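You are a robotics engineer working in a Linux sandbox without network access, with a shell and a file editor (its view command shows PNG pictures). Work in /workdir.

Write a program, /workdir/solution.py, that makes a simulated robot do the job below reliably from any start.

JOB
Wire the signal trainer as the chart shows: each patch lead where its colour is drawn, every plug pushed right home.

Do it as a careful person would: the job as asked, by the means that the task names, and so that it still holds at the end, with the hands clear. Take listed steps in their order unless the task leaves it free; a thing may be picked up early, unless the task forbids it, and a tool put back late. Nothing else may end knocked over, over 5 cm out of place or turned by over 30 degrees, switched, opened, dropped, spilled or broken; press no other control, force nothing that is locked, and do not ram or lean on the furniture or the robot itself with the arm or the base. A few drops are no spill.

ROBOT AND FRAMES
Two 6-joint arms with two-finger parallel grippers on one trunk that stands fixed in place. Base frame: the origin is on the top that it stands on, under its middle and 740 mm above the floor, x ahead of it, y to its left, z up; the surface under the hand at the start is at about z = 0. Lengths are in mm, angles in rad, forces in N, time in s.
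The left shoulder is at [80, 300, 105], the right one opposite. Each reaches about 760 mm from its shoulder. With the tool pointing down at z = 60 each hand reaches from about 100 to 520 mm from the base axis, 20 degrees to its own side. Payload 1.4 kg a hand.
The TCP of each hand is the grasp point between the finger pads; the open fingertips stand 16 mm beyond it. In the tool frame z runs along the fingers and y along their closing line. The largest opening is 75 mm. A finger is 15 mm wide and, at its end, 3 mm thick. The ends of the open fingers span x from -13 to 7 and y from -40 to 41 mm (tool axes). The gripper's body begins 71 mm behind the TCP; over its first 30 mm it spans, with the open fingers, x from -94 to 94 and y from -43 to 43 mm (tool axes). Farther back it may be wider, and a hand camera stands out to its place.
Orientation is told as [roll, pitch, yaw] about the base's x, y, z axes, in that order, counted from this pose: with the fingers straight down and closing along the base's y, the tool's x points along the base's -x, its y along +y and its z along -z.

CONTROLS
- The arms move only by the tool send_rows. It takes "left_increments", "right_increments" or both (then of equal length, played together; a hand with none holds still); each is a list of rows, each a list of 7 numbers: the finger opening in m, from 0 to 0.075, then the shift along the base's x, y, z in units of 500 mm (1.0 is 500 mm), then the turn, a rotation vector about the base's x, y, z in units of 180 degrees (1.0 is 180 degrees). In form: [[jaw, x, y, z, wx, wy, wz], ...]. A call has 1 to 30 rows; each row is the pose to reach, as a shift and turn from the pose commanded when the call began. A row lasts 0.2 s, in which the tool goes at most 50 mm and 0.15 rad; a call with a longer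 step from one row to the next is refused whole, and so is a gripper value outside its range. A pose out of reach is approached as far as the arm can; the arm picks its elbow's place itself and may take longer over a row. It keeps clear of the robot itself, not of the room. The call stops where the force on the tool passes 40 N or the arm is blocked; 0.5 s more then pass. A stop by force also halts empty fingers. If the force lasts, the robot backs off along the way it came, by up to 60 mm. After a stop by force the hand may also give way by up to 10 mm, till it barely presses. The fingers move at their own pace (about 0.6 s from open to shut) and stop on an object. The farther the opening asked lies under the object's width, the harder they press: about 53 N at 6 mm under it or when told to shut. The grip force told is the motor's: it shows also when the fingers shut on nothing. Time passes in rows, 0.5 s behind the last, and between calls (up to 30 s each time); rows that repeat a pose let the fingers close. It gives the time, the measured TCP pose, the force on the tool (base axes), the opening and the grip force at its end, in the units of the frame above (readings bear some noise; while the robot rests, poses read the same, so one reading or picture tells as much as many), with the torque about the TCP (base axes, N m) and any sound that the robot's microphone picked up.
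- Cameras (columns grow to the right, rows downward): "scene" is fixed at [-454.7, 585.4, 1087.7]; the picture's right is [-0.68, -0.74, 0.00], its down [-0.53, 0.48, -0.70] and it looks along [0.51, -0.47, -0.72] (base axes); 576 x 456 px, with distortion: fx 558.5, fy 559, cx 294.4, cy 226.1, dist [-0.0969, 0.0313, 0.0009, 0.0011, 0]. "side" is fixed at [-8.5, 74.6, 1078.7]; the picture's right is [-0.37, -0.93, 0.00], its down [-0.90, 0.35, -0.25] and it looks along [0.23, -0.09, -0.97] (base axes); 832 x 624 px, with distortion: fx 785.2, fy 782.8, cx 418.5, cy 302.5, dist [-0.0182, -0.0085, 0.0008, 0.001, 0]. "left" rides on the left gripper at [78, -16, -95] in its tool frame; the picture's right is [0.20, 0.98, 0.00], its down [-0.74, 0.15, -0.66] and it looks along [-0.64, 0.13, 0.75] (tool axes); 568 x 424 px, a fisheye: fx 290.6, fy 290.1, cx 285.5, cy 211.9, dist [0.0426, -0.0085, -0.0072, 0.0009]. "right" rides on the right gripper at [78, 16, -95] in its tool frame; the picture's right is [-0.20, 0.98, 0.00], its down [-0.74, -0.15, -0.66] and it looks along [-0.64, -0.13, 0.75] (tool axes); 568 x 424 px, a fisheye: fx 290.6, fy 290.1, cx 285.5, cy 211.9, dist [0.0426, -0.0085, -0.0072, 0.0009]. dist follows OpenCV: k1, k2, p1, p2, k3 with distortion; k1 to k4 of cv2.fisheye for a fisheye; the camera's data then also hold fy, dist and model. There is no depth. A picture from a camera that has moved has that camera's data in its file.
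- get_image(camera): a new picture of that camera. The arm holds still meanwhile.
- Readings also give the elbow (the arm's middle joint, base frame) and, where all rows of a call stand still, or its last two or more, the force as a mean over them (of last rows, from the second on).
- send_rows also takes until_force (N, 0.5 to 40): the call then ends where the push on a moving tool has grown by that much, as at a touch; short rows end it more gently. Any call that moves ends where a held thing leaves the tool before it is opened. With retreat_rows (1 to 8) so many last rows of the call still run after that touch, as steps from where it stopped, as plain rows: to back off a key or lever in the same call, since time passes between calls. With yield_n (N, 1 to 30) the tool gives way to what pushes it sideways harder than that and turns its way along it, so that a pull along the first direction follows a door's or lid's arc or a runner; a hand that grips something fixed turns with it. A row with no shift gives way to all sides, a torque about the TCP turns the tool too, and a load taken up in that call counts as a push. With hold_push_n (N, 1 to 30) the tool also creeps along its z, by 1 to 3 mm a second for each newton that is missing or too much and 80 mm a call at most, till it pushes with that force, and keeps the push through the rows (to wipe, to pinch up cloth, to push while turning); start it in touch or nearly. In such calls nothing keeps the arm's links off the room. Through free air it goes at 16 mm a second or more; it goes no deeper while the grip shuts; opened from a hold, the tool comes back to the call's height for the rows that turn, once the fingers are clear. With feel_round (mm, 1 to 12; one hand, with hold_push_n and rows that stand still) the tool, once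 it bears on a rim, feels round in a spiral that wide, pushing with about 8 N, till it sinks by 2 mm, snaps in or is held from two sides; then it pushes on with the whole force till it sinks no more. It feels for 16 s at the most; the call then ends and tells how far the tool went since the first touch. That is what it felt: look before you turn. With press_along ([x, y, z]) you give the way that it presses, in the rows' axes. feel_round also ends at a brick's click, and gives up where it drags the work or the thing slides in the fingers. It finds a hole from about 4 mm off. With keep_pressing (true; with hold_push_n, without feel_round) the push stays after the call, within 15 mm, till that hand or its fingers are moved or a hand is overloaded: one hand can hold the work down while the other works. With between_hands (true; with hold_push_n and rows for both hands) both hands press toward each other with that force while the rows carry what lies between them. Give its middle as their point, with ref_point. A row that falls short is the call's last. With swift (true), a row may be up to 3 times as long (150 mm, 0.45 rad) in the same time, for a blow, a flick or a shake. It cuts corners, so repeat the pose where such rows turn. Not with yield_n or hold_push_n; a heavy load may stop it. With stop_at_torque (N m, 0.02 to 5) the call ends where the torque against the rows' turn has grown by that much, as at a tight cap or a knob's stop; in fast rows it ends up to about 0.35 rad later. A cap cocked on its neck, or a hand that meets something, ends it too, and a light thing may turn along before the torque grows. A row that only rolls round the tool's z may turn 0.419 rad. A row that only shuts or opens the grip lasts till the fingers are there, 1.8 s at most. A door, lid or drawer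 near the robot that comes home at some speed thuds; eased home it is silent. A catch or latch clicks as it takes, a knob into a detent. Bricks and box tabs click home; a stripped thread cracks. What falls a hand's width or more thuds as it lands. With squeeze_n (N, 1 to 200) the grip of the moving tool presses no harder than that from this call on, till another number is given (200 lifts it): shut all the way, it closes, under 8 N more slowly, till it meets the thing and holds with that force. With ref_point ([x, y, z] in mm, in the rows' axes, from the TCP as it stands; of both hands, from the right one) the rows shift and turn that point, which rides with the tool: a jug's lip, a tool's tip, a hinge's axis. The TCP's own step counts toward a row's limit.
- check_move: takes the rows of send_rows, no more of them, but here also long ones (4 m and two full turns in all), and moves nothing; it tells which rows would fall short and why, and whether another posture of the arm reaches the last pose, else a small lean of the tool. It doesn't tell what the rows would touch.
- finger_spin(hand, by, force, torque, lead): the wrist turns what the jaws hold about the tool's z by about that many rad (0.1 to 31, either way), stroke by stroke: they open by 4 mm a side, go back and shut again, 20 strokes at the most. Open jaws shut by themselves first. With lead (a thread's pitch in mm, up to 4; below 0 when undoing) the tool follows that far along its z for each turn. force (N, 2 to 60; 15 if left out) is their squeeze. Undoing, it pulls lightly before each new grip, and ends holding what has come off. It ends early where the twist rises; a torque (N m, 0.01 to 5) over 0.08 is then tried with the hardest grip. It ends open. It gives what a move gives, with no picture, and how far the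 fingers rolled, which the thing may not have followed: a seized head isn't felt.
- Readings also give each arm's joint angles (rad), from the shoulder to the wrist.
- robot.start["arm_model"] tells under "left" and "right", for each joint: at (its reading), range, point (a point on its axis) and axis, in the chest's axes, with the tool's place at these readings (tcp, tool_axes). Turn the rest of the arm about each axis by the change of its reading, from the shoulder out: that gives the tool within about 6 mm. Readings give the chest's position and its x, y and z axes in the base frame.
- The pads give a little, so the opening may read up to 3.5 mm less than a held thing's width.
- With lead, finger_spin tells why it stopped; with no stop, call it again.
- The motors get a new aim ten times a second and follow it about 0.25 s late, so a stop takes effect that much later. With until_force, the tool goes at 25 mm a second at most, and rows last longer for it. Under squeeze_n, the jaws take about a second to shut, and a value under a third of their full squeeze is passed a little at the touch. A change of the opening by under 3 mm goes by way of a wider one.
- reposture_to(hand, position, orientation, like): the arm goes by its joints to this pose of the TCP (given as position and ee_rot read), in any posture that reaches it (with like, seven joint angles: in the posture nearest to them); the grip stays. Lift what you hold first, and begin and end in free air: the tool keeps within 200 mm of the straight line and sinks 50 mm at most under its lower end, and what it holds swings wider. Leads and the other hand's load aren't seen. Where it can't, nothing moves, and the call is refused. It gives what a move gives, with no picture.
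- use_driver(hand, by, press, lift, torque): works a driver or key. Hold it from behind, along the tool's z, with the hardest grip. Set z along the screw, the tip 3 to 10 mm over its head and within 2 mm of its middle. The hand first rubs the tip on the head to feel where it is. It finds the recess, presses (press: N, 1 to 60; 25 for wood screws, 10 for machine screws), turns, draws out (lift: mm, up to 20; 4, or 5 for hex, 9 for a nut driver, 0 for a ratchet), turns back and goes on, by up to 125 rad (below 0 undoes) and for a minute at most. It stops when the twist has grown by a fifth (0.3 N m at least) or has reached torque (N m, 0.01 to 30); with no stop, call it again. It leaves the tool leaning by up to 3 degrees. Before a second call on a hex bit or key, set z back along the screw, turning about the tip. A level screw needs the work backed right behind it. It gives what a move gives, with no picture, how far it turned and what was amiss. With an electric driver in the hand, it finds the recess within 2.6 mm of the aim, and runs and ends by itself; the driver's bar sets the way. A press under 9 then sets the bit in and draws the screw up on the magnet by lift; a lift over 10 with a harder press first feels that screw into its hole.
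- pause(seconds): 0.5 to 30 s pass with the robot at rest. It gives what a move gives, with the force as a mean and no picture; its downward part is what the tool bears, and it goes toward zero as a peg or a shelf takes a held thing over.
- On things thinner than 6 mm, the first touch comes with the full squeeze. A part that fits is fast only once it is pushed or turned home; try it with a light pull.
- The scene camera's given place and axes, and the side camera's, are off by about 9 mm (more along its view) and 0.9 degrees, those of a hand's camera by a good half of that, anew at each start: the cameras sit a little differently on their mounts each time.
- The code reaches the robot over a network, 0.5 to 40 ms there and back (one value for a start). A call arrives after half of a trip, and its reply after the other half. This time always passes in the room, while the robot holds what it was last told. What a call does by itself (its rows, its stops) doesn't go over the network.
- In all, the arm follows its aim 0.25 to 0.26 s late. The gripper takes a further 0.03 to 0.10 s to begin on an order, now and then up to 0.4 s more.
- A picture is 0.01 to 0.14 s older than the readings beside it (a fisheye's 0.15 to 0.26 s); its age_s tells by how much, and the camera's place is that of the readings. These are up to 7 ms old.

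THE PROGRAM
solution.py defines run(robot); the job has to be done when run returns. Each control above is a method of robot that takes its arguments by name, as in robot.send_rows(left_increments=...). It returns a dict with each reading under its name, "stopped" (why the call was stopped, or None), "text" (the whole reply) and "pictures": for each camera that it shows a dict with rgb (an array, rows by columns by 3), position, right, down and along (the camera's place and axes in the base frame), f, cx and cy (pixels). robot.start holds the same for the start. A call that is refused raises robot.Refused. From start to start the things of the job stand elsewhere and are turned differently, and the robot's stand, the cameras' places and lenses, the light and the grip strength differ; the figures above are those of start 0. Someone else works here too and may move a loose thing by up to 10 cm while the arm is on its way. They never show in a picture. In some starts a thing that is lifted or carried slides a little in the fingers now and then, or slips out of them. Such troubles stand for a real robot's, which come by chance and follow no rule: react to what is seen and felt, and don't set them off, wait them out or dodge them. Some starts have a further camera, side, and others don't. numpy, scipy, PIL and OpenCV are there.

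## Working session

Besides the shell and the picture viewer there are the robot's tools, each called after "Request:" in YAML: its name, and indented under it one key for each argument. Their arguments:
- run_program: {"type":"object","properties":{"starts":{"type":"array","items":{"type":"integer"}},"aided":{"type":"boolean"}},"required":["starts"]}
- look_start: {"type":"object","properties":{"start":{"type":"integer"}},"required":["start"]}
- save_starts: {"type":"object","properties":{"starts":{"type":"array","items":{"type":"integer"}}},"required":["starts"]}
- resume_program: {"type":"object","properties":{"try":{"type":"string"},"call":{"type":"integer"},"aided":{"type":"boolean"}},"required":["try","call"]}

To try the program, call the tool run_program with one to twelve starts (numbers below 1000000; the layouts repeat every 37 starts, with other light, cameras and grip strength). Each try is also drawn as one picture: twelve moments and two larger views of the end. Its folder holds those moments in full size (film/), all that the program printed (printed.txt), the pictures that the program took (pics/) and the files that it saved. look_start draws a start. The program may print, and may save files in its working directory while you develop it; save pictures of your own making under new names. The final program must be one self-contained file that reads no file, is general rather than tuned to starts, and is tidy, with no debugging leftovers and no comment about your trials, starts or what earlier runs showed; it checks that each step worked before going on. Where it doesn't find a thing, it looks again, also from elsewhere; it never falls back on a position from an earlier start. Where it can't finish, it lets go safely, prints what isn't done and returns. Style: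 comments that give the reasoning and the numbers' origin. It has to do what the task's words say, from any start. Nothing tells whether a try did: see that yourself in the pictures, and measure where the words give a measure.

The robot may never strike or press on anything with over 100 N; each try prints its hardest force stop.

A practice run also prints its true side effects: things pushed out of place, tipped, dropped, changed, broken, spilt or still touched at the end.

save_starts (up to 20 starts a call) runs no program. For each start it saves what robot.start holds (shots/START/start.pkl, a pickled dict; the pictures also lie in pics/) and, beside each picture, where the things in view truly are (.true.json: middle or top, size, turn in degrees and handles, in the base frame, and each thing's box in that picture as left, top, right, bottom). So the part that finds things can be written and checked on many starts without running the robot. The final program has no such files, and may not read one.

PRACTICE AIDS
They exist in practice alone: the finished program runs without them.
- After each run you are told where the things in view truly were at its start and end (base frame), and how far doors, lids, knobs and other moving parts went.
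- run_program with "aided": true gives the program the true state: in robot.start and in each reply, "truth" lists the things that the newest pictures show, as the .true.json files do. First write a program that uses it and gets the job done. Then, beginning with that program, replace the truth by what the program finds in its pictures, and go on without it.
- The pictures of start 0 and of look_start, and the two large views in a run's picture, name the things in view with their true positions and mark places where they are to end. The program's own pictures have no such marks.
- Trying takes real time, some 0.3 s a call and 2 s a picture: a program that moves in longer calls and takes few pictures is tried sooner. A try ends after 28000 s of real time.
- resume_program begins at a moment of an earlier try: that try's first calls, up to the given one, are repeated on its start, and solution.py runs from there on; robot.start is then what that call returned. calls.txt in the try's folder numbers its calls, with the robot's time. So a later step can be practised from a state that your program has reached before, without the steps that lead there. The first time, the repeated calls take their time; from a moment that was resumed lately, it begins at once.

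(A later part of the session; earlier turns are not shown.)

```bash
cd /workdir && cat src/e_bench.py
```

```text
# ---------------------------------------------------------------- what the hands must keep clear of

CHART_LEAN, CHART_HALF_WIDTH, CHART_HEIGHT = 30.5 * DEG, 214., 270.
PAD = np.array([1., 0., 11.])       # middle of the fingertips' pads, in the tool frame
PIN = TIP - HALF_BODY[0]
OPENINGS = 28., 20.                 # around a plug: with 8 mm to spare a side, or 4 mm in a crowd
SHUT = 6.                           # fingers hide least when nearly shut; a cable still slips through
GRIP_BACK = 5.                      # gripped so far behind its middle, a plug ends well between the pads


def held_plug(grip):
    """Middle and axes, in the tool frame, of a plug held at grip = (x, y, z, slant)."""
    return grip[..., :3], turn(1, grip[..., 3] - np.pi / 2)


def held_tip(grip):
    middle, axes = held_plug(grip)
    return middle + TIP * axes[..., 0]


def turned(grip, slant):
    """The grips after turning to these slants; the plug turns about a point 10 mm behind its middle."""
    return np.c_[grip[:3] + 10 * vec(np.sin(slant) - np.sin(grip[3]), 0, np.cos(slant) - np.cos(grip[3])), slant]


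def finger_rear(z):
    return np.interp(-z, [-16, 35, 58], [-5, -48, -96])


def finger_shape(opening):
    """One finger as measured from pictures: (level, front and rear, inner and outer face, xyz)."""
    z = np.linspace(16, -58, 11)[:, None]
    up = (16 - z) / 74
    x = np.c_[7 + 0 * z, finger_rear(z)]
    return np.stack([vec(x, opening / 2, z), vec(x, opening / 2 + 3 + np.c_[24 * up ** 1.5, 10 * up], z)], 2)


def past_fingers(eye, points, opening):
    """1 for points (tool frame) that the hand's camera sees past the nearer finger, 0 for others."""
    part = np.maximum((np.sign(eye[1]) * opening / 2 - points[..., 1]) / (eye[1] - points[..., 1]), 0)
    x, _, z = np.moveaxis(points + part[..., None] * (eye - points), -1, 0)
    return ramp(np.maximum(x - 7, z - 16), -1, 1)


def hand_spheres(opening, camera):
    """The hand as spheres (x, y, z, radius); their margin grows with the distance from the fingertips."""
    spheres = []
    for front, rear in finger_shape(opening)[:, :, 1]:
        ring, radius = [front, rear, rear * [1, -1, 1], front * [1, -1, 1], front], (16 - front[2]) / 12
        for a, b in zip(ring, ring[1:]):
            spheres += [(*point, radius) for point in np.linspace(a, b, int(norm(b - a) / (7 + 2 * radius)) + 2)[1:]]
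    spheres += [(x, y, z, 14) for x in (-88, -44, 0) for y in (-38, 0, 38) for z in (-72, -95)]
    spheres += [(-44, 0, -130, 40), (*camera + [4, 0, -5], 21)]
    spheres += [(x, camera[1] * x / 80, -101, 12) for x in (25, 45, 65)]
    return np.array(spheres)


def tip_drop(R, opening):
    """How far the lowest corner of the fingertips lies under the TCP."""
    return -(R[..., 2, :] @ vec(*combos([-5, 7], [-3 - opening / 2, 3 + opening / 2], 16)).T).min(-1)


def open_sight(view, margin=7):
    """1 where a hand camera's picture shows the room, 0 where it shows the hand or the lens's rim."""
    lens, hidden = view.at(*view.arm.camera()), np.zeros(view.rgb.shape[:2], np.uint8)
    for side in (1, -1):
        uv = lens.project(finger_shape(view.width) * [1, side, 1])
        for level in range(len(uv) - 1):
            cv2.fillConvexPoly(hidden, cv2.convexHull(uv[level:level + 2].reshape(-1, 2).astype(np.int32)), 1)
    rail = lens.project(vec(7, np.linspace(-70, 70, 9), -65))
    cv2.fillPoly(hidden, [np.vstack([rail, rail[::-1] + [0, 300]]).astype(np.int32)], 1)
    hidden[norm(np.indices(hidden.shape).T - view.centre[::-1]).T > 1.07 * view.focal[0]] = 1
    return 1 - cv2.dilate(hidden, np.ones((2 * margin + 1,) * 2)).astype(np.float32)


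def box_distance(points, low, high):
    over = np.maximum(low - points, points - high)
    return norm(np.maximum(over, 0)) + np.minimum(over.max(-1), 0)


def post_distance(points, xy, radius, top):
    return np.maximum(norm(points[..., :2] - xy) - radius, points[..., 2] - top)


class Tether:
    """The cable of a held plug, wound about the fingers as about a drum.

    It leaves them on the side away from the pin (`way`) and runs to `anchor`: the seated other
    plug if `fixed`, else where the rest of the lead lies.
    """
    LENGTH, DRUM = 320., 38.

    def __init__(self, arm, q, way, anchor, fixed):
        self.kin, self.anchor, self.fixed = arm.kin, anchor, fixed
        self.exit = np.pi * (way < 0)
        self.bearing = 0.
        wound = self.along(q[None])[1][0]
        self.bearing = wrap(wound) + q[0] - q[5] + self.exit

    def along(self, q):
        """The anchor's bearing, the winding and the spare length at postures (last axis but one)."""
        p, R = self.kin.forward(q)
        to = self.anchor - p - R @ [-25, 0, -25]
        bearings = np.unwrap(np.insert(bearing(to), 0, self.bearing, -1))[..., 1:]
        wound = bearings - (q[..., 0] - q[..., 5]) - self.exit
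        flat = norm(to[..., :2]) + self.DRUM * np.maximum(abs(wound) - 70 * DEG, 0)
        # The bends behind the two plugs take about 45 mm.
        return bearings, wound, self.LENGTH - 45 - np.hypot(flat, to[..., 2]) * self.fixed

    def after(self, q):
        moved = copy.copy(self)
        moved.bearing = self.along(q)[0][-1]
        return moved

    def cost(self, q):
        _, wound, spare = self.along(q)
        # Wound by more than half a turn, a fixed cable pulls hard enough to turn the plug in the fingers.
        return (3 * np.maximum(abs(wound) / (130 * DEG) - 1, 0) ** 2 + 5 * np.maximum(1 - spare / 80, 0) ** 2
                + self.fixed * np.maximum(abs(wound) - np.pi, 0) * 6).max(-1)


Grasp = collections.namedtuple('Grasp', 'cost p R grip opening')


class Bench:
    """Where the trainer, the chart and the table's edges are, and which sockets are filled."""

    def __init__(self, arms):
        self.arms = arms
        self.t, self.yaw = np.zeros(3), 0.
        self.chart = None               # foot of the chart's face: (middle, yaw)
        self.edges = []                 # (outward normal, offset): walls may stand at the table's edges
        self.seated = {}                # socket: colour
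        self.twists = {}                # socket: bearing of a side of its plug, in the trainer's frame
        self.random, self.restless = np.random.default_rng(0), 0.

    def whim(self, n):
        """Random surcharges, so that what has failed is not tried the same way again."""
        return self.restless * self.random.random(n)

    @property
    def R(self):
        return turn(2, self.yaw)

    def local(self, points):
        return (points - self.t) @ self.R

    def world(self, points):
        return points @ self.R.T + self.t

    def floor(self, points):
        """Height of the surface under points: the panel or the table."""
        return TOP * (box_distance(self.local(points) * [1, 1, 0] + UP, *CASE) < 0)

    def clearance(self, points, floor=0.):
        """Distance of points from everything above the `floor`, which is the table or the panel."""
        local = self.local(points)
        gaps = [post_distance(points, (0, 0), 55, 2000)]        # the pole of the cameras
        gaps += [box_distance(local, *CASE)] * (floor < TOP)
        gaps += [post_distance(local, xy, 12, TOP + 25) for xy in KNOBS]
        gaps += [post_distance(local, SOCKETS[i, :2], 8, TOP + 38) for i in self.seated]
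        for arm in self.arms:
            gaps += [post_distance(points, arm.kin.base[:2], 50, 150),
                     box_distance(points - arm.kin.base, [-38, -102, -20], [38, 102, 15])]
        if self.chart is None:          # until it is found, it may stand anywhere behind the trainer
            behind, half_width = local - [55, 0, 0], 330
        else:
            behind, half_width = (points - self.chart[0]) @ turn(2, self.chart[1]), CHART_HALF_WIDTH
        gaps += [behind @ [-np.cos(CHART_LEAN), 0, np.sin(CHART_LEAN)]]
        gaps[-1] = np.maximum.reduce([gaps[-1], abs(behind[..., 1]) - half_width, behind[..., 2] - CHART_HEIGHT])
        gaps += [offset - points @ normal for normal, offset in self.edges]
        return np.minimum.reduce(gaps)

    def shown(self, eye, points):
        """Whether points lie in the open, with nothing known between them and the eye."""
        way = points[:, None] + np.arange(0, 130, 8)[:, None] * unit(eye - points)[:, None]
        return (self.clearance(way).min(1) > 1) & (unit(eye - points)[:, 2] > .45)

    def thicket(self, points):
        """0 to 1: whether seated leads may arch up to these points; they stand 100 to 145 mm high."""
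        beside = box_distance(self.local(points) * [1, 1, 0] + UP, *CASE)
        return bool(self.seated) * ramp(beside, 70, 30) * ramp(points[..., 2], 150, 120)

    def room(self, arm, q, opening, floor=None, grip=None):
        """Least clearance of the hand, and of a plug held at `grip`, at motor angles q.

        The fingertips may touch the `floor`, if one is given.
        """
        spheres = hand_spheres(opening, arm.mount.t)
        if grip is not None:
            spheres = np.vstack([spheres, np.r_[held_tip(grip), 3], np.r_[(held_tip(grip) + grip[:3]) / 2, 7]])
        q = q + arm.bend(q)
        (p, R), joints = arm.kin.forward(q), arm.kin.joints(q)
        points = p[..., None, :] + spheres[:, :3] @ inv(R)
        # The motor of the wrist's second joint stands out from the wrist centre.
        motor = apply(turn(2, q[..., 0]) @ turn(1, arm.kin.plane(q)[1]), [70, 0, 0])[..., None, :]
        points = np.concatenate([points, joints[..., 3:, :], joints[..., 3:, :] + motor], -2)
        radii = np.r_[spheres[:, 3], 42, 45]
        height = points[..., 2] + (0 if floor is None else np.r_[ramp(spheres[:, 2], -30, 0) * 20, 0, 0] - floor)
        shoulder, upper = joints[..., :1, :], joints[..., 1:2, :] - joints[..., :1, :]
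        along = np.clip(((points - shoulder) * upper).sum(-1) / (upper * upper).sum(-1), 0, 1)
        own_arm = norm(points - shoulder - along[..., None] * upper) - 45
        return (np.minimum.reduce([self.clearance(points, floor or 0), height, own_arm]) - radii).min(-1)

    def cost(self, arm, q, opening, wanted=10., floor=None, tether=None):
        """Price of passing through the postures q (last axis but one): infinite if impossible."""
        margin = arm.kin.margin(q).min(-1)
        cost = np.full(margin.shape, np.inf)
        possible = margin > .035
        if possible.any():
            room = self.room(arm, q[possible], opening, floor).min(-1)
            cost[possible] = np.where(room < 0, np.inf, 2 * ramp(room, wanted, 0) ** 2
                                      + ramp(margin[possible], .2, .035) ** 2)
        return cost + (tether.cost(q) if tether else 0)

    # ------------------------------------------------------------ choosing poses

    def viewpoints(self, arm, target, distances, lowest, tilts=(-40, -25, -10, 5, 15)):
        """Postures in which the target shows just ahead of the fingers, and their prices."""
        side, tilt, distance = combos(bearing(arm.kin.base - target) + np.arange(-100, 101, 20) * DEG,
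                                      np.array(tilts) * DEG, distances)
        R = tool_axes(side, tilt)
        p = target - apply(R, arm.mount.t + distance[:, None] * unit(vec(-.35, -arm.mount.t[1] / 200, 1)))
        q = arm.solve(p, R)
        cost = self.cost(arm, q[:, None], arm.jaw, wanted=40) + np.where(p[:, 2] < lowest, np.inf, 0)
        return q, cost + ramp(-tilt, -.2, .7) ** 2 + 3 * self.thicket(p + R @ PAD)

    def straddles(self, arm, plug, opening, along, way, lean, roll, skew):
        """Poses of the open fingers about a plug, `along` mm ahead of its middle, and their prices."""
        pose = plug.pose
        R = turn(2, pose[3] + skew) @ turn(0, roll) @ tool_axes((way < 0) * np.pi, way * lean)
        # The fingertips go down to the floor, unless the plug hangs well above it.
        spot = pose[:3] + along * plug_axes(pose)[:, 0]
        height = max(plug.floor, spot[2] - 13) + tip_drop(R, 12)
        p = spot - R[:, :, 0] - R[:, :, 2] * ((spot[2] - R[:, 2, 0] - height) / R[:, 2, 2])[:, None]
        q = arm.solve(p[:, None] + np.array([0, 30])[:, None] * UP, R[:, None])
        tips = vec(*combos([-5, 1, 7], np.outer([-1, 1], np.linspace(min(10, opening / 2), opening / 2 + 4, 4)), 13))
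        return p, R, (self.cost(arm, q, opening, floor=plug.floor) + self.whim(len(p))
                      + 25 * plug.clutter(p[:, None] + tips @ inv(R)).mean(1))

    def grasps(self, arm, plug, opening):
        """Ways to take a plug so that it can be turned upright, cheapest first.

        The slant is the pin's angle from the fingers' direction toward the camera side. The
        hand leans over the plug's cable end if it can, so that little turning is left to do.
        """
        pose, wide = plug.pose, opening > 24
        way, lean, roll, skew = combos([1, -1], np.r_[-30:10:10, 10:41:5] * DEG, np.arange(-20, 21, 10) * DEG,
                                       np.array([-30, -15, 0, 15, 30] if wide else [0]) * DEG)
        p, R, cost = self.straddles(arm, plug, opening, -GRIP_BACK, way, lean, roll, skew)
        grip = np.c_[apply(inv(R), pose[:3] - p) * [1, 0, 1], way * (np.pi / 2 - pose[4] - lean)]
        cost += (ramp(abs(grip[:, 3]), 55 * DEG, 110 * DEG) * 4 + (roll / (13 * DEG)) ** 2
                 + (skew / (16 * DEG)) ** 2 + 1.5 * (not wide))
        cost[lean > np.where(way > 0, 31, 41) * DEG] = np.inf       # the fingers' sloping edge limits this
        return [Grasp(cost[i], p[i], R[i], grip[i], opening) for i in np.argsort(cost) if cost[i] < np.inf]

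    def any_grasp(self, arm, plug):
        """The best way to get hold of a hemmed-in plug by its sleeve or its body."""
        way, lean, roll, skew = combos([1, -1], *[np.arange(-n, n + 1, 15) * DEG for n in (30, 30, 45)])
        found = []
        for along, opening, surcharge in ((-19, 20, 1), (-19, 13, 2.5), (-7, 28, 0), (-7, 20, 1.5), (-7, 15, 4),
                                          (7, 28, .3), (7, 20, 1.8), (7, 15, 4)):
            p, R, cost = self.straddles(arm, plug, opening, along, way, lean, roll, skew)
            cost += surcharge + (lean / .6) ** 2 + (roll / .4) ** 2 + (skew * 20 / opening / .45) ** 2
            found.append(Grasp(cost.min(), p[cost.argmin()], R[cost.argmin()], None, opening))
        return min(found, key=lambda grasp: grasp.cost)

    def crowding(self, points, clutter, takers):
        """Price of leaving a plug on the points (last axis but one), for one of these arms to take it."""
        crowd = clutter(points[..., None, :] + 18 * heading(np.arange(4) * np.pi / 2)).mean((-1, -2))
        reach = np.min([abs(norm(points.mean(-2) - arm.kin.base) - 330) for arm in takers], 0)
        return 8 * ramp(self.clearance(points).min(-1), 65, 0) + 10 * crowd + 10 * ramp(reach, 110, 250)

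    def clearings(self, arm, plug, grasp, anchor, takers):
        """Where to lay down a plug so that it is easy to take, as (price, p, R, its pose there)."""
        at = plug.pose[:3]
        x, y, yaw = combos(np.arange(-240, 241, 20.), np.arange(-240, 241, 20.), np.arange(-60, 61, 30) * DEG)
        spots = at + vec(x, y, -plug.floor)
        along = spots[:, None] + np.array([-40, -15, 10, 35])[:, None] * heading(plug.pose[3] + yaw)[:, None]
        # The cable comes from the anchor and turns the plug round unless the pin points away from it.
        against = 1 - (unit(spots - anchor) * heading(plug.pose[3] + yaw)).sum(-1)
        cost = (self.crowding(along, plug.clutter, takers) + norm(spots - at) / 80 + abs(yaw)
                + against + 10 * ramp(norm(spots - anchor), 200, 280) + self.whim(len(spots)))
        best = np.argsort(np.where(norm(spots - at) > 30, cost, np.inf))[:150]
        p, R = spots[best] + apply(turn(2, yaw[best]), grasp.p - at), turn(2, yaw[best]) @ grasp.R
        cost = cost[best] + self.cost(arm, arm.solve(p, R)[:, None], grasp.opening, 20., 0.)
        found = []
        for i in np.argsort(cost)[:10]:
            laid = plug._replace(pose=np.r_[spots[best[i], :2], 6, plug.pose[3] + yaw[best[i]], 0, 0], floor=0., sure=False)
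            then = min([again.cost for taker in takers for again in self.grasps(taker, laid, OPENINGS[0])[:1]] + [15])
            found.append((cost[i] + then, p[i], R[i], laid))
        return sorted((way for way in found if way[0] < np.inf), key=lambda way: way[0])

    def open_spot(self, arm, socket, clutter, takers):
        """A free place on the table that an arm reaches, within a lead's length of a socket."""
        hole = self.world(SOCKETS[socket]) * [1, 1, 0]
        spots = hole + grid(-260, 261, -260, 261, 20.).reshape(-1, 3)
        around = spots[:, None] + 30 * heading(np.arange(6) * np.pi / 3) + 6 * UP
        return spots[np.argmin(self.crowding(around, clutter, takers) + self.crowding(around, clutter, [arm])
                               + 20 * ramp(norm(spots - hole), 190, 270) + self.whim(len(spots)))]

    def over(self, arm, spot, heights, near):
        """The easiest posture that holds the hand over a spot at one of these heights, the first preferred."""
        side, tilt, rank = combos(np.arange(12) * np.pi / 6, np.arange(-75, 76, 15) * DEG, np.arange(len(heights)))
        q = arm.solve(spot * [1, 1, 0] + np.array(heights)[rank, None] * UP, tool_axes(side, tilt))
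        cost = self.cost(arm, q[:, None], 12, 30.) + 2 * rank + norm((q - near)[:, 3:])
        if cost.min() == np.inf:
            raise Setback('the hand cannot be held over a free place')
        return q[cost.argmin()]

    def pivots(self, arm, grip, goal, near, tether):
        """Ways to turn a held plug to the slant `goal` against a wall of the trainer.

        The pin's tip creeps up the wall while the hand swings up and in: first till the plug is
        nearly upright, then tilting. Returns (price, direction of the push, p, R, grips) along it.
        """
        walls = ([(x, s * CASE[1, 1], -s * np.pi / 2) for s in (1, -1) for x in np.linspace(-112, 22, 6)]
                 + [(CASE[0, 0], y, 0.) for y in np.linspace(-126, 126, 9)])
        wall, skew, dip = combos(np.arange(len(walls)), np.array([-20, 0, 20]) * DEG, np.array([35, 42, 50]) * DEG)
        x, y, push = np.array(walls)[wall].T
        spot, push = self.world(vec(x, y, 0)), push + self.yaw + skew
        way, part = 1 if grip[3] > goal else -1, np.linspace(0, 1, 9)
        last = way * 10 * DEG - goal
        first = way * np.minimum(np.pi / 2 - dip - way * grip[3], way * last)
        R = tool_axes(push[:, None] + (way < 0) * np.pi, first[:, None] + ramp(part, .35, 1) * (last - first[:, None]))
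        grips = turned(grip, grip[3] + part * (goal - grip[3]))
        p = (spot - 2 * heading(push))[:, None] + (TOP - 22 + 9 * part)[:, None] * UP - apply(R, held_tip(grips))
        cost = (self.cost(arm, arm.solve(p[:, ::2], R[:, ::2]), 12, wanted=6, tether=tether) + (norm(spot - near) / 140) ** 2
                + abs(skew) * 2 + ramp(dip, 50 * DEG, 35 * DEG) ** 2 + self.whim(len(p)))
        return [(cost[i], heading(push[i]), p[i], R[i], grips) for i in np.argsort(cost)[:8] if cost[i] < np.inf]

    def insertions(self, arm, socket, slants, tether=None, sides=None, opening=18, middle=(PAD, [10, 0, 19])):
        """Ways to hold a plug upright over a socket, as (price, camera side, slant), cheapest first.

        Until the plug's `middle` in the hand is known, it is taken to be the worst for the room
        when it is home, and the worst for the reach when it hovers.
        """
        hole = self.world(SOCKETS[socket])
        side, slant = combos(bearing(arm.kin.base - hole) + np.arange(-120, 121, 10) * DEG if sides is None else sides, slants)
        R = tool_axes(side, -slant)
        q = arm.solve(hole + np.outer([TIP - PIN + 4, TIP + 22], UP) - apply(R[:, None], middle), R[:, None])
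        cost = (self.cost(arm, q, opening, 15., tether=tether) + ((slant - 21 * DEG) / (12 * DEG)) ** 2
                + .1 * q[:, 0, 5] ** 2 + self.whim(len(q)))
        return [(cost[i], side[i], slant[i]) for i in np.argsort(cost) if cost[i] < np.inf]

    def slant_for(self, arm, socket):
        """The best slant for an arm at a socket, such that 5 degrees more or less will do as well; or None."""
        ways = self.insertions(arm, socket, np.arange(5, 36, 5) * DEG)
        slants = {round(slant / DEG) for _, _, slant in ways}
        return next((slant for _, _, slant in ways if {round(slant / DEG) + d for d in (-5, 5)} <= slants), None)


def panel_white(views):
    """A camera's colour cast, from the brighter half of the white panel (views in its frame)."""
    spots = grid(-110, 25, -130, 130, 5., TOP)
    paper = np.concatenate([sample(v.rgb, v.project(spots)) for v in views]).reshape(-1, 3).astype(float)
    paper = np.median(paper[paper.sum(1) >= np.median(paper.sum(1))], 0) + 1
    return paper / paper.mean()


def find_edges(views):
    """Straight ends of the table's green top near the trainer, as (normal, offset) in its frame."""
    spots = grid(-480, 421, -520, 521, 5.)
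    table, seen = np.zeros((2,) + spots.shape[:2], bool)
    for view in views:
        rgb = smooth(sample(view.rgb, view.project(spots)) / panel_white([view]), .7)
        shows = rgb.min(-1) > 0
        green = norm(rgb / (rgb.sum(-1, keepdims=True) + 1e-9) - TABLE_HUE) < .025
        table |= ndimage.binary_opening(green, np.ones((7, 7)))
        seen |= shows
    edges = []
    for side in (0, np.pi / 2, -np.pi / 2) if table.sum() > 2000 else ():
        normals = heading(side + np.arange(-15, 15.1, .5) * DEG)
        reach = np.sort(spots[table] @ normals.T, 0)
        i = reach[-150:].var(0).argmin()        # the true edge has most of the table right along it
        beyond = spots @ normals[i] - reach[-60, i]
        if (seen & (beyond > 20) & (beyond < 30)).sum() > 200:
            edges.append((normals[i], reach[-60, i]))
    return edges
```

```bash
cd /workdir && cat src/g_setup.py src/b_arm.py
```

```text
# ---------------------------------------------------------------- getting to know the place

class Setback(Exception):
    """A step did not work; the job goes on with a new look."""


class Lost(Setback):
    """A loose plug cannot be seen, or not be reached."""


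class Workplace:
    """The arms, what they know of the bench, and their ways through free air."""
    LEG = 80.                           # mm between checks for a cable that has caught the hand

    def __init__(self, robot):
        self.robot = robot
        self.arms = [Arm(robot, hand) for hand in ('left', 'right')]
        self.bench = Bench(self.arms)
        self.workers = []               # arms that reach the trainer
        self.active = None
        self.wiring = {}                # colour: its two sockets
        self.edges = []                 # the table's, in the trainer's frame
        self.recent = collections.deque(maxlen=10)      # the latest views
        self.shaken = False             # whether the trainer may have been moved

    def look(self, arm):
        view = arm.look()
        view.sight = open_sight(view)
        self.recent.append(view)
        DBG.look(self, view)  #DBG
        return view

    def lifted(self, arm, q, height):
        """Motor angles from q straight up to `height`."""
        p, R = arm.place(q)
        return np.vstack([q, arm.reach(vec(p[0], p[1], np.arange(height, p[2] + 2, -20)[::-1]), R)])

    def way(self, arm, goal, lowest):
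        """Motor angles up, across and down to `goal`, on the lowest way that is clear.

        The joints swing the hand out toward the chart, so the way across may have to be bent inward.
        """
        heights, ways = (0, 110, 140, 170, 210), []
        line = np.linspace(arm.pose[0], arm.place(goal)[0], 12)
        if norm(line[-1] - line[0]) > 50 and self.bench.floor(line).any():
            # The empty hand goes over the cables' arches; a held lead would drag its other end along.
            heights = (165, 210, 135) if self.bench.seated and arm.jaw else (135, 170, 210)
        for height, inward in sorted(itertools.product(heights, (0, 40, 80, 140)),
                                     key=lambda way: heights.index(way[0]) + way[1] / 50):
            up, down = (self.lifted(arm, q, max(height, lowest)) for q in (arm.q, goal))
            across = np.linspace(up[-1], down[-1], 25)[1:-1]
            if inward:
                (p, R), bow = arm.place(across), np.sin(np.arange(1, 24) * np.pi / 24) ** .6
                across = arm.reach(p - inward * bow[:, None] * heading(bearing(p - arm.kin.base)), R)
            path = np.vstack([up[-1], across, down[::-1]])      # straight up is always the way out
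            room = self.bench.room(arm, path, max(arm.jaw, 12), 0., arm.held)
            spare = (room - np.minimum(12, np.linspace(room[0], room[-1], len(room)) - 3)).min()
            if arm.tether:
                spare = min(spare, arm.tether.along(np.vstack([up, path]))[2].min() / 3 - 3)
            ways.append((spare, np.vstack([up[1:], across[2::3] if inward else across[:0], down[::-1]])))
            if spare >= 0:
                DBG.say('travel', arm.hand, 'way', height, inward, 'to', self.bench.local(arm.place(goal)[0]))  #DBG
                return ways[-1][1]
        spare, path = max(ways, key=lambda way: way[0])
        DBG.say('travel', arm.hand, 'spare', round(spare), 'to', self.bench.local(arm.place(goal)[0]))  #DBG
        if spare < -10:
            raise Setback('no clear way for the %s arm' % arm.hand)
        return path

    def advance(self, arm, path, hold=1):
        """Follows a path leg by leg; returns the number of legs left undone.

        A cable that catches the hand bends the soft wrist long before the force stops the arm,
        and before the trainer slides. The hand then goes back along that leg.
        """
        path = np.vstack([arm.q, path])
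        steps = norm(np.diff(arm.kin.forward(path)[0], axis=0)) + 40 * norm(np.diff(path[:, 3:], axis=0))
        length = np.r_[0, np.cumsum(steps + 1e-6)]
        legs = int(length[-1] / self.LEG) + 1 if self.bench.seated or not arm.jaw else 1
        for left in range(legs, 0, -1):
            begin, end = length[-1] * (1 - np.array([left, left - 1]) / legs)
            marks = np.r_[begin, length[(length > begin + 3) & (length < end - 3)], end]
            leg = np.array([np.interp(marks, length, q) for q in path.T]).T
            stopped = arm.follow(leg[1:], hold=hold * (left == 1), touching=left > 1)
            if stopped and 'held thing' in stopped and arm.width > 9.5:     # the plug only settled in the grip
                stopped = arm.follow(leg[-1:], hold=hold)
            if stopped or arm.held_back(.06 if left > 1 else .12):
                DBG.snag(self, arm, left, legs)  #DBG
                arm.follow(leg[max(norm(leg - arm.q).argmin() - 1, 0)::-1])
                self.shaken = True
                return left
        return 0

    def unhook(self, arm, attempt):
        """Tries to shed a cable that has caught the empty hand.

        Nearer to the panel the cable is slack. There the hand rises upright, or dips its camera
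        and backs away, or spins one way or the other.
        """
        p, R = arm.pose
        spot, side, arm.jaw = (p + self.bench.world(MIDDLE)) * [.5, .5, 0], bearing(R[:, 0]), 40.
        back, height, tilt = np.array([[(0, 150, 0), (0, 260, 0)], [(0, 170, -55), (90, 170, -55)],
                                       [(0, 190, 0)] * 2, [(0, 190, 0)] * 2][attempt]).T
        path = arm.reach(spot - back[:, None] * heading(side) + height[:, None] * UP, tool_axes(side, tilt * DEG))
        path[:, 5] = arm.q[5] + wrap(path[:, 5] - arm.q[5]) + np.array([0, (0, 0, 2.6, -2.6)[attempt]])
        path = arm.kin.limited(path)
        DBG.say('== UNHOOK', attempt)  #DBG
        with contextlib.suppress(Setback):
            if not self.advance(arm, self.way(arm, path[0], 0)) and self.bench.room(arm, np.linspace(*path, 9), 40).min() > 0:
                self.advance(arm, path[1:])

    def travel(self, arm, goal, lowest=0., hold=1):
        """Takes an arm to the motor angles `goal`, with the other one out of its way."""
        if self.active not in (None, arm):
            self.park(self.active)
        self.active, jaw = arm, arm.jaw
        for attempt in range(5):
            left = self.advance(arm, self.way(arm, goal, lowest), hold)
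            if not left:
                return
            if left == 1 or not jaw or attempt == 4:    # something is in the way, or a held lead is caught
                raise Setback('the %s arm was held up on its way' % arm.hand)
            self.unhook(arm, attempt)
            arm.jaw = jaw

    def park(self, arm):
        """Folds an arm back over its own side of the table."""
        self.active = arm
        for yaw, lean in ((.15, -.45), (.6, -.3), (.15, -.2)):
            with contextlib.suppress(Setback):
                self.travel(arm, np.array([yaw * np.sign(arm.kin.base[1]), lean, 1.85, 1.15, np.pi / 2, 0]), 170)
                self.active = None
                return
        raise Setback('the %s arm does not come clear' % arm.hand)

    def look_at(self, arm, target, distances=(190, 230), lowest=120., unlike=(), near=None, **options):
        """A picture of the target from a direction unlike that of the given views, in a posture
        near the given one; None if it is out of reach."""
        q, cost = self.bench.viewpoints(arm, target, distances, lowest, **options)
        p, R = arm.place(q)
        cost += .15 * norm(q - arm.q) if near is None else .6 * norm(q - near)
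        for view in unlike:
            cost += 3 * ramp(norm(unit(p + R @ arm.mount.t - target) - unit(view.t - target)), .55, 0)
        for i in np.argsort(cost)[:3]:
            with contextlib.suppress(Setback):
                if cost[i] < np.inf:
                    self.travel(arm, q[i], lowest, hold=2)
                    return self.look(arm)
        return None

    # ------------------------------------------------------------ trainer and arms

    def place_trainer(self, x, y, yaw):
        """The table's edges were seen from the trainer, so they get better with its place."""
        bench = self.bench
        bench.t, bench.yaw = vec(x, y, 0), yaw
        bench.edges = [(bench.R @ normal, offset + bench.t @ bench.R @ normal) for normal, offset in self.edges]

    def find_trainer(self, pictures):
        """Roughly, from the pictures of the fixed cameras."""
        views = [View(picture) for picture in pictures]
        fits = [search_panel(view, (120, 640, -760, 560), 2., np.arange(-40, 41, 1.5) * DEG) for view in views]
        if max(fits)[0] < 4.5:          # of 14 sockets; clutter reaches about 3
            raise Setback('the trainer was not found')
        self.edges = find_edges([view.within(vec(x, y, 0), turn(2, yaw))
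                                 for view, (score, x, y, yaw) in zip(views, fits) if score > 4.5])
        self.place_trainer(*max(fits)[1:])

    def locate_trainer(self):
        """Looks whether the trainer still stands where it did; two views must agree that it does not."""
        bench, views = self.bench, []
        arm = self.active if self.active in self.workers else self.workers[-1]
        places, arm.jaw = [np.r_[bench.world(MIDDLE)[:2], bench.yaw]], SHUT
        for _ in range(4):
            view = self.look_at(arm, bench.world(MIDDLE), (230, 270), 165, unlike=views)
            views += [view] if view else []
            placed = view and self.print.register(self.print.search(view.within(bench.t, bench.R)))
            if placed:
                R = view.R @ placed.R.T
                place = np.r_[(view.t + R @ (MIDDLE - placed.t))[:2], bearing(R[:, 0])]
                # The calibration is good to about 2 mm and 0.5 degrees.
                agree = [i for i, other in enumerate(places) if norm((place - other) / [4, 4, 1.3 * DEG]) < 1]
                DBG.say('trainer', (place - places[0]) / [1, 1, DEG], agree)  #DBG
                if agree and agree[0]:
                    x, y, bench.yaw = (place + places[agree[0]]) / 2
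                    bench.t = (vec(x, y, 0) - bench.R @ MIDDLE) * [1, 1, 0]
                if agree:
                    break
                places.append(place)
        self.shaken = False

    def calibrate(self, sightings):
        """Fits the arms' errors and the trainer's place to the sockets seen in many views."""
        bench, n = self.bench, len(SPREAD)
        arms = [arm for arm in self.arms if any(view.arm is arm for view, _ in sightings)]
        data = []
        for arm in arms:
            views, found = zip(*[s for s in sightings if s[0].arm is arm])
            data.append((np.array([v.q for v in views]), np.array([v.lag for v in views]),
                         np.repeat(np.arange(len(views)), [len(f) for f in found]),
                         SOCKETS[[i for f in found for i in f]], np.array([uv for f in found for uv in f.values()])))

        def misfits(x):
            for k, (arm, (q, lag, index, sockets, pixels)) in enumerate(zip(arms, data)):
                errors = USUAL + SPREAD * x[3 + n * k:][:n]
                (p, R), (t, M) = arm.place(q, lag, errors), arm.camera(errors)
                points = sockets @ turn(2, x[2]).T + vec(x[0], x[1], 0)
                yield arm.mount.lens(apply(inv(R @ M)[index], points - (p + R @ t)[index])) - pixels
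        x = np.concatenate([bench.t[:2], [bench.yaw]] + [(arm.errors - USUAL) / SPREAD for arm in arms])
        # The sockets of one view share its error, so each counts as if it were 2 px uncertain.
        x = least_squares(lambda x: np.r_[np.vstack(list(misfits(x))).ravel() / 2, x[3:]], x,
                          x_scale=np.r_[10, 10, .03, np.ones(len(x) - 3)]).x
        self.place_trainer(*x[:3])
        for k, arm in enumerate(arms):
            arm.errors = USUAL + SPREAD * x[3 + n * k:][:n]
        return np.concatenate([np.sqrt(np.bincount(d[2], norm(e) ** 2) / np.bincount(d[2]))
                               for d, e in zip(data, misfits(x))])

    def refreshed(self, view):
        """A view placed anew by the latest calibration."""
        placed = view.arm.view(view.picture, view.q, view.lag)
        placed.sight, placed.width = view.sight, view.width
        return placed

    def tour(self):
        """Looks at the panel from postures as unlike as possible; returns the views."""
        bench, sightings, views = self.bench, [], []
        self.workers = [arm for arm in self.arms if norm(bench.world(CASE.mean(0)) - arm.kin.base) < 560]
        for arm in sorted(self.workers, key=lambda arm: norm(bench.t - arm.kin.base)):
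            visited, good, arm.jaw = [], 0, SHUT
            while good < 10 and len(visited) < 18:
                # The first view keeps well away, as the trainer's place may be 40 mm off until then.
                options = [bench.viewpoints(arm, bench.world(vec(x, y, TOP)), (170, 210, 250), 120 if good > 2 else 165)
                           for x in (-70, -20) for y in (-60, 0, 60)]
                q, cost = (np.concatenate(part) for part in zip(*options))
                if visited:
                    cost -= 5 * norm((q[:, None] - visited) * [1.5, 1, 1, 1, 1.3, .6]).min(1) * min(1, .3 + .25 * good)
                if cost.min() == np.inf:
                    break
                visited.append(q[cost.argmin()])
                try:
                    self.travel(arm, visited[-1], 140, hold=2)
                except Setback:
                    continue
                views.append(self.look(arm))
                found = find_collars(views[-1].within(bench.t, bench.R), 40 if good > 2 else 110)
                DBG.say('tour', arm.hand, len(found))  #DBG
                if len(found) >= 6:
                    good += 1
                    sightings.append((views[-1], found))
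                    errors = self.calibrate(sightings)
            if good < 6:
                self.workers.remove(arm)
        if not self.workers:
            raise Setback('the hand cameras did not get to see the panel')
        if np.median(errors) > 2 or errors.max() > 6:   # px; a sound fit leaves under 1
            raise Setback('the trainer did not stay in its place')
        DBG.say('calibrated', errors, bench.t, bench.yaw / DEG, [a.errors * np.r_[[1e3] * 18, 1, 1, 1, [1e3] * 5] for a in self.workers])  #DBG
        placed = [resect(self.refreshed(view).within(bench.t, bench.R), SOCKETS[list(found)],
                         np.array(list(found.values())), .7, 4., .015) for view, found in sightings]
        for arm in self.workers:
            arm.white = panel_white([view for view in placed if view.arm is arm])
        self.print = Print(placed)
        return [self.refreshed(view) for view in views]

    def study_chart(self):
        """Looks at the chart from several sides, until two views place it and it is plain to read."""
        bench, views, sights = self.bench, [], []
        for attempt in range(10):
            target = bench.world(vec(190, (0, 60, -60)[attempt % 3], CHART_MIDDLE - 15))
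            arm = self.active if self.active in self.workers and attempt < 5 else self.workers[attempt % len(self.workers)]
            view = self.look_at(arm, target, (260, 300, 340), 150, unlike=views, tilts=(-75, -60, -45))
            if view:
                views.append(view)
                pose, contrast = find_chart(bench, view)
                DBG.say('chart', contrast)  #DBG
                if contrast > .38:      # a true fit gives 0.4 to 0.6
                    sights.append((pose, view))
            wiring = read_chart(sights) if len(sights) > (attempt < 5) else None
            if wiring:
                self.wiring, bench.chart = wiring, chart_foot(sights)
                DBG.say('chart', bench.local(bench.chart[0]), (bench.chart[1] - bench.yaw) / DEG, self.wiring)  #DBG
                return
        raise Setback('the chart could not be read')

    def prepare(self):
        """Finds the trainer, calibrates the arms on it and reads the chart; returns the views of the panel.

        If that fails, the arms are folded back, as they may hide the trainer, and all is done anew.
        """
        pictures = {k: v for k, v in self.robot.start['pictures'].items() if k in ('scene', 'side')}
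        self.bench.t = vec(900, 0, 0)   # out of the way until it is found
        for attempt in range(3):
            try:
                self.find_trainer(pictures.values())
                views = self.tour()
                self.study_chart()
                return views
            except Setback as setback:
                DBG.say('SETBACK', setback)  #DBG
                if attempt == 2:
                    raise
            for arm in self.arms:
                arm.errors = USUAL.copy()
                with contextlib.suppress(Setback):
                    self.park(arm)
            pictures = {k: self.robot.get_image(camera=k)['pictures'][k] for k in pictures}


# ---------------------------------------------------------------- one arm

STIFFNESS = np.array([80., 80., 80., 10., 10., 10.])        # of the joint servos, N m/rad
PLAY = np.array([9., 15., 15., 14., 14., 12.]) * 1e-3       # friction torque over stiffness, rad
# What is calibrated, as (usual value, spread): joint zeros (rad), sag under weight (rad/N m),
# backlash of the gears (rad), the camera's shift (mm) and turn (rad) on its mount, and the
# lean of the arm's base (rad).
USUAL, SPREAD = np.array(
    [(0, .015), (0, .01), (0, .01), (0, .035), (0, .035), (0, .035)]
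    + [(0, 1e-9), (.0005, .001), (.0005, .001), (.004, .004), (0, .003), (0, 1e-9)]
    + [(.0025, .002), (.0005, .001), (.0005, .001), (.0005, .001), (.001, .002), (.001, .002)]
    + [(0, 5)] * 3 + [(0, .007)] * 3 + [(0, .006)] * 2).T


class Arm:
    """Moves one arm in calibrated coordinates.

    A joint stays put until its aim is PLAY ahead of it, so every aim is given that lead in
    the direction in which the joint has to go. `lag` is the aim's present lead.
    """

    def __init__(self, robot, hand):
        self.robot, self.hand = robot, hand
        self.kin = Kinematics(robot.start, hand)
        self.errors = USUAL.copy()
        self.lag = np.zeros(6)
        self.jaw = robot.start[hand + '_width']
        self.white = np.ones(3)
        self.held = self.tether = None  # the grip on the plug in hand, and its cable
        self.sounds = ''
        self.mount = View(robot.start['pictures'][hand]).within(*self.read_pose(robot.start))
        self.note(robot.start)

    def read_pose(self, reply):
        return (np.array(reply[self.hand + '_position'], float),
                Rotation.from_euler('xyz', reply[self.hand + '_ee_rot']).as_matrix() @ DOWN)

    def note(self, reply):
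        self.reply = reply
        self.sounds += str(reply.get('heard') or '')
        self.q = self.kin.inverse(*self.read_pose(reply))
        self.width = reply[self.hand + '_width']
        self.force = np.array(reply[self.hand + '_force'])
        self.squeeze = reply[self.hand + '_finger_force']

    def bend(self, q, lag=0., errors=None):
        """True joint angles less the motors' angles."""
        errors = self.errors if errors is None else errors
        return errors[:6] + errors[6:12] * self.kin.gravity(q) - errors[12:18] * np.clip(lag / PLAY, -1, 1)

    def place(self, q, lag=0., errors=None):
        """Where the tool truly is at the motor angles q."""
        errors = self.errors if errors is None else errors
        p, R = self.kin.forward(q + self.bend(q, lag, errors))
        lean = exp_rot(np.r_[errors[24:], 0])
        return (p - self.kin.base) @ lean.T + self.kin.base, lean @ R

    @property
    def pose(self):
        return self.place(self.q, self.lag)

    def solve(self, p, R, lag=0.):
        lean = exp_rot(np.r_[self.errors[24:], 0])
        q = self.kin.inverse((p - self.kin.base) @ lean + self.kin.base, lean.T @ R)
        return q - self.bend(q - self.errors[:6], lag)

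    def reach(self, p, R):
        """Motor angles for these places of the TCP. High up the wrist cannot keep the tool's tilt,
        which then gives way about the fingertips, no more than it must."""
        axis = np.cross(heading(bearing(p - self.kin.base)), UP)
        q = self.solve(p[:, None], exp_rot(np.arange(0, 76, 3)[:, None] * DEG * axis[:, None]) @ R[..., None, :, :])
        return self.kin.limited(q[np.arange(len(p)), (q[..., 3] < self.kin.range[3, 1] - .04).argmax(1)])

    def camera(self, errors=None):
        """The camera's calibrated place in the tool frame."""
        errors = self.errors if errors is None else errors
        return self.mount.t + errors[18:21], exp_rot(errors[21:24]) @ self.mount.R

    def view(self, picture, q, lag):
        (p, R), (t, M) = self.place(q, lag), self.camera()
        view = View(picture, p + R @ t, R @ M)
        view.arm, view.q, view.lag, view.width = self, q, lag, self.width
        return view

    def look(self):
        picture = self.robot.get_image(camera=self.hand)['pictures'][self.hand]
        return self.view(picture, self.q.copy(), self.lag.copy())

    def send(self, aims, hold=1, touching=False, **options):
        """Plays joint aims as rows; returns why the call was stopped, if it was."""
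        before, aims = self.q, np.array([self.q + self.lag, *aims, *[aims[-1]] * hold])
        p, R = self.kin.forward(aims)
        rows = np.c_[np.full(len(aims) - 1, self.jaw / 1000), (p[1:] - p[0]) / 500,
                     log_rot(R[1:] @ R[0].T) / np.pi]
        self.note(self.robot.send_rows(**{self.hand + '_increments': rows.tolist()}, **options))
        self.aim, self.lag = aims[-1], aims[-1] - self.q
        self.stopped = self.reply['stopped'] or 'out of reach' in self.reply['text'] and abs(self.lag).max() > .1 and 'out of reach'
        if self.tether:
            self.tether = self.tether.after(self.q[None] if self.stopped else aims)
        if self.stopped:
            self.lag = np.zeros(6)          # a stop sets the aim to where the arm is
        elif not touching:
            # A joint that has travelled trails by its whole play, whatever was believed before.
            last = aims[-1] - aims[-2 - hold]
            travelled = (abs(self.q - before) > .02) & (abs(last) > .004)
            self.lag = np.where(travelled, PLAY * np.sign(last), np.clip(self.lag, -PLAY, PLAY))
        return self.stopped

    def held_back(self, bend):
        """Whether something bends the wrist by that many rad or pulls the hand aside, once it has settled."""
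        aim = self.aim
        for attempt in range(2):
            strain = abs(aim - self.q) - PLAY
            if strain[3:].max() < bend and strain[:3].max() < .12 and norm(self.force[:2]) < 17:
                return False
            self.lag = aim - self.q
            if not attempt:
                self.send([aim], touching=True)
        return True

    def play(self, aims, step=35., hold=1, **options):
        """Sends aims in rows of at most `step` mm and 0.11 rad, in as many calls as it takes."""
        for _ in range(12):
            rows, last = [], self.q + self.lag
            for aim in aims:
                p, R = self.kin.forward(np.linspace(last, aim, 9))
                n = int(8 * max(norm(np.diff(p, axis=0)).max() / step,
                                norm(log_rot(R[1:] @ inv(R[:-1]))).max() / .11)) + 1
                rows += list(np.linspace(last, aim, n + 1)[1:])
                last = aim
            if len(rows) + hold <= 30:
                return self.send(rows, hold=hold, **options)
            if self.send(rows[:25], hold=0, **options):
                return self.stopped
            aims = rows[25:]
        return 'the arm does not follow'

    def follow(self, path, **options):
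        """Takes the joints through the given motor angles."""
        q, lag, aims = self.q, self.lag, []
        for goal in path:
            moves = abs(goal - q) > .0015
            q, lag = np.where(moves, goal, q), np.where(moves, PLAY * np.sign(goal - q), lag)
            aims.append(q + lag)
        return self.play(aims, **options)

    def straight(self, p, R=None, pitch=12.):
        """Motor angles along the straight way to a pose."""
        p0, R0 = self.pose
        w = np.zeros(3) if R is None else log_rot(R @ R0.T)
        part = np.linspace(0, 1, int(max(norm(p - p0) / pitch, norm(w) / .09)) + 2)[1:, None]
        return self.solve(p0 + part * (p - p0), exp_rot(part * w) @ R0, self.lag)

    def glide(self, p, R=None, **options):
        return self.follow(self.straight(p, R), **options)

    def pushing(self, p, R, force, point):
        """The aim at which the soft joints hold a pose while the tool's `point` exerts `force`."""
        q = self.solve(p, R)
        return q + self.kin.jacobian(q, point).T @ force / STIFFNESS

    def grip(self, opening, **options):
        self.jaw = opening
        return self.send([self.q + self.lag], hold=0, touching=True, **options)

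    def align(self, point, goal):
        """Turns the wrist until the shoulder alone can lower the tool's `point` onto `goal`.

        The large joints stick and slip by 2 to 4 mm at the tool, the wrist by less than 1 mm if it
        always comes slowly from the same side. Returns the joints' remaining changes.
        """
        wrist, used = np.array([0, 0, 0, 1, 1, 0]), [1, 3, 4]
        for attempt in range(6):
            (p, R), change = self.pose, np.zeros(6)
            change[used] = np.linalg.solve(self.kin.jacobian(self.q, point)[:, used] * 1e3, goal - p - R @ point)
            if attempt == 5 or attempt and norm(change * wrist) < .003:
                return change
            lead = self.lag if attempt else np.where(wrist, PLAY, self.lag)
            aim = self.q + lead + change * wrist
            self.send([aim - back * wrist for back in (.06, .06, .04, .025, .018, .012, .008, .004, 0)], touching=True)
```

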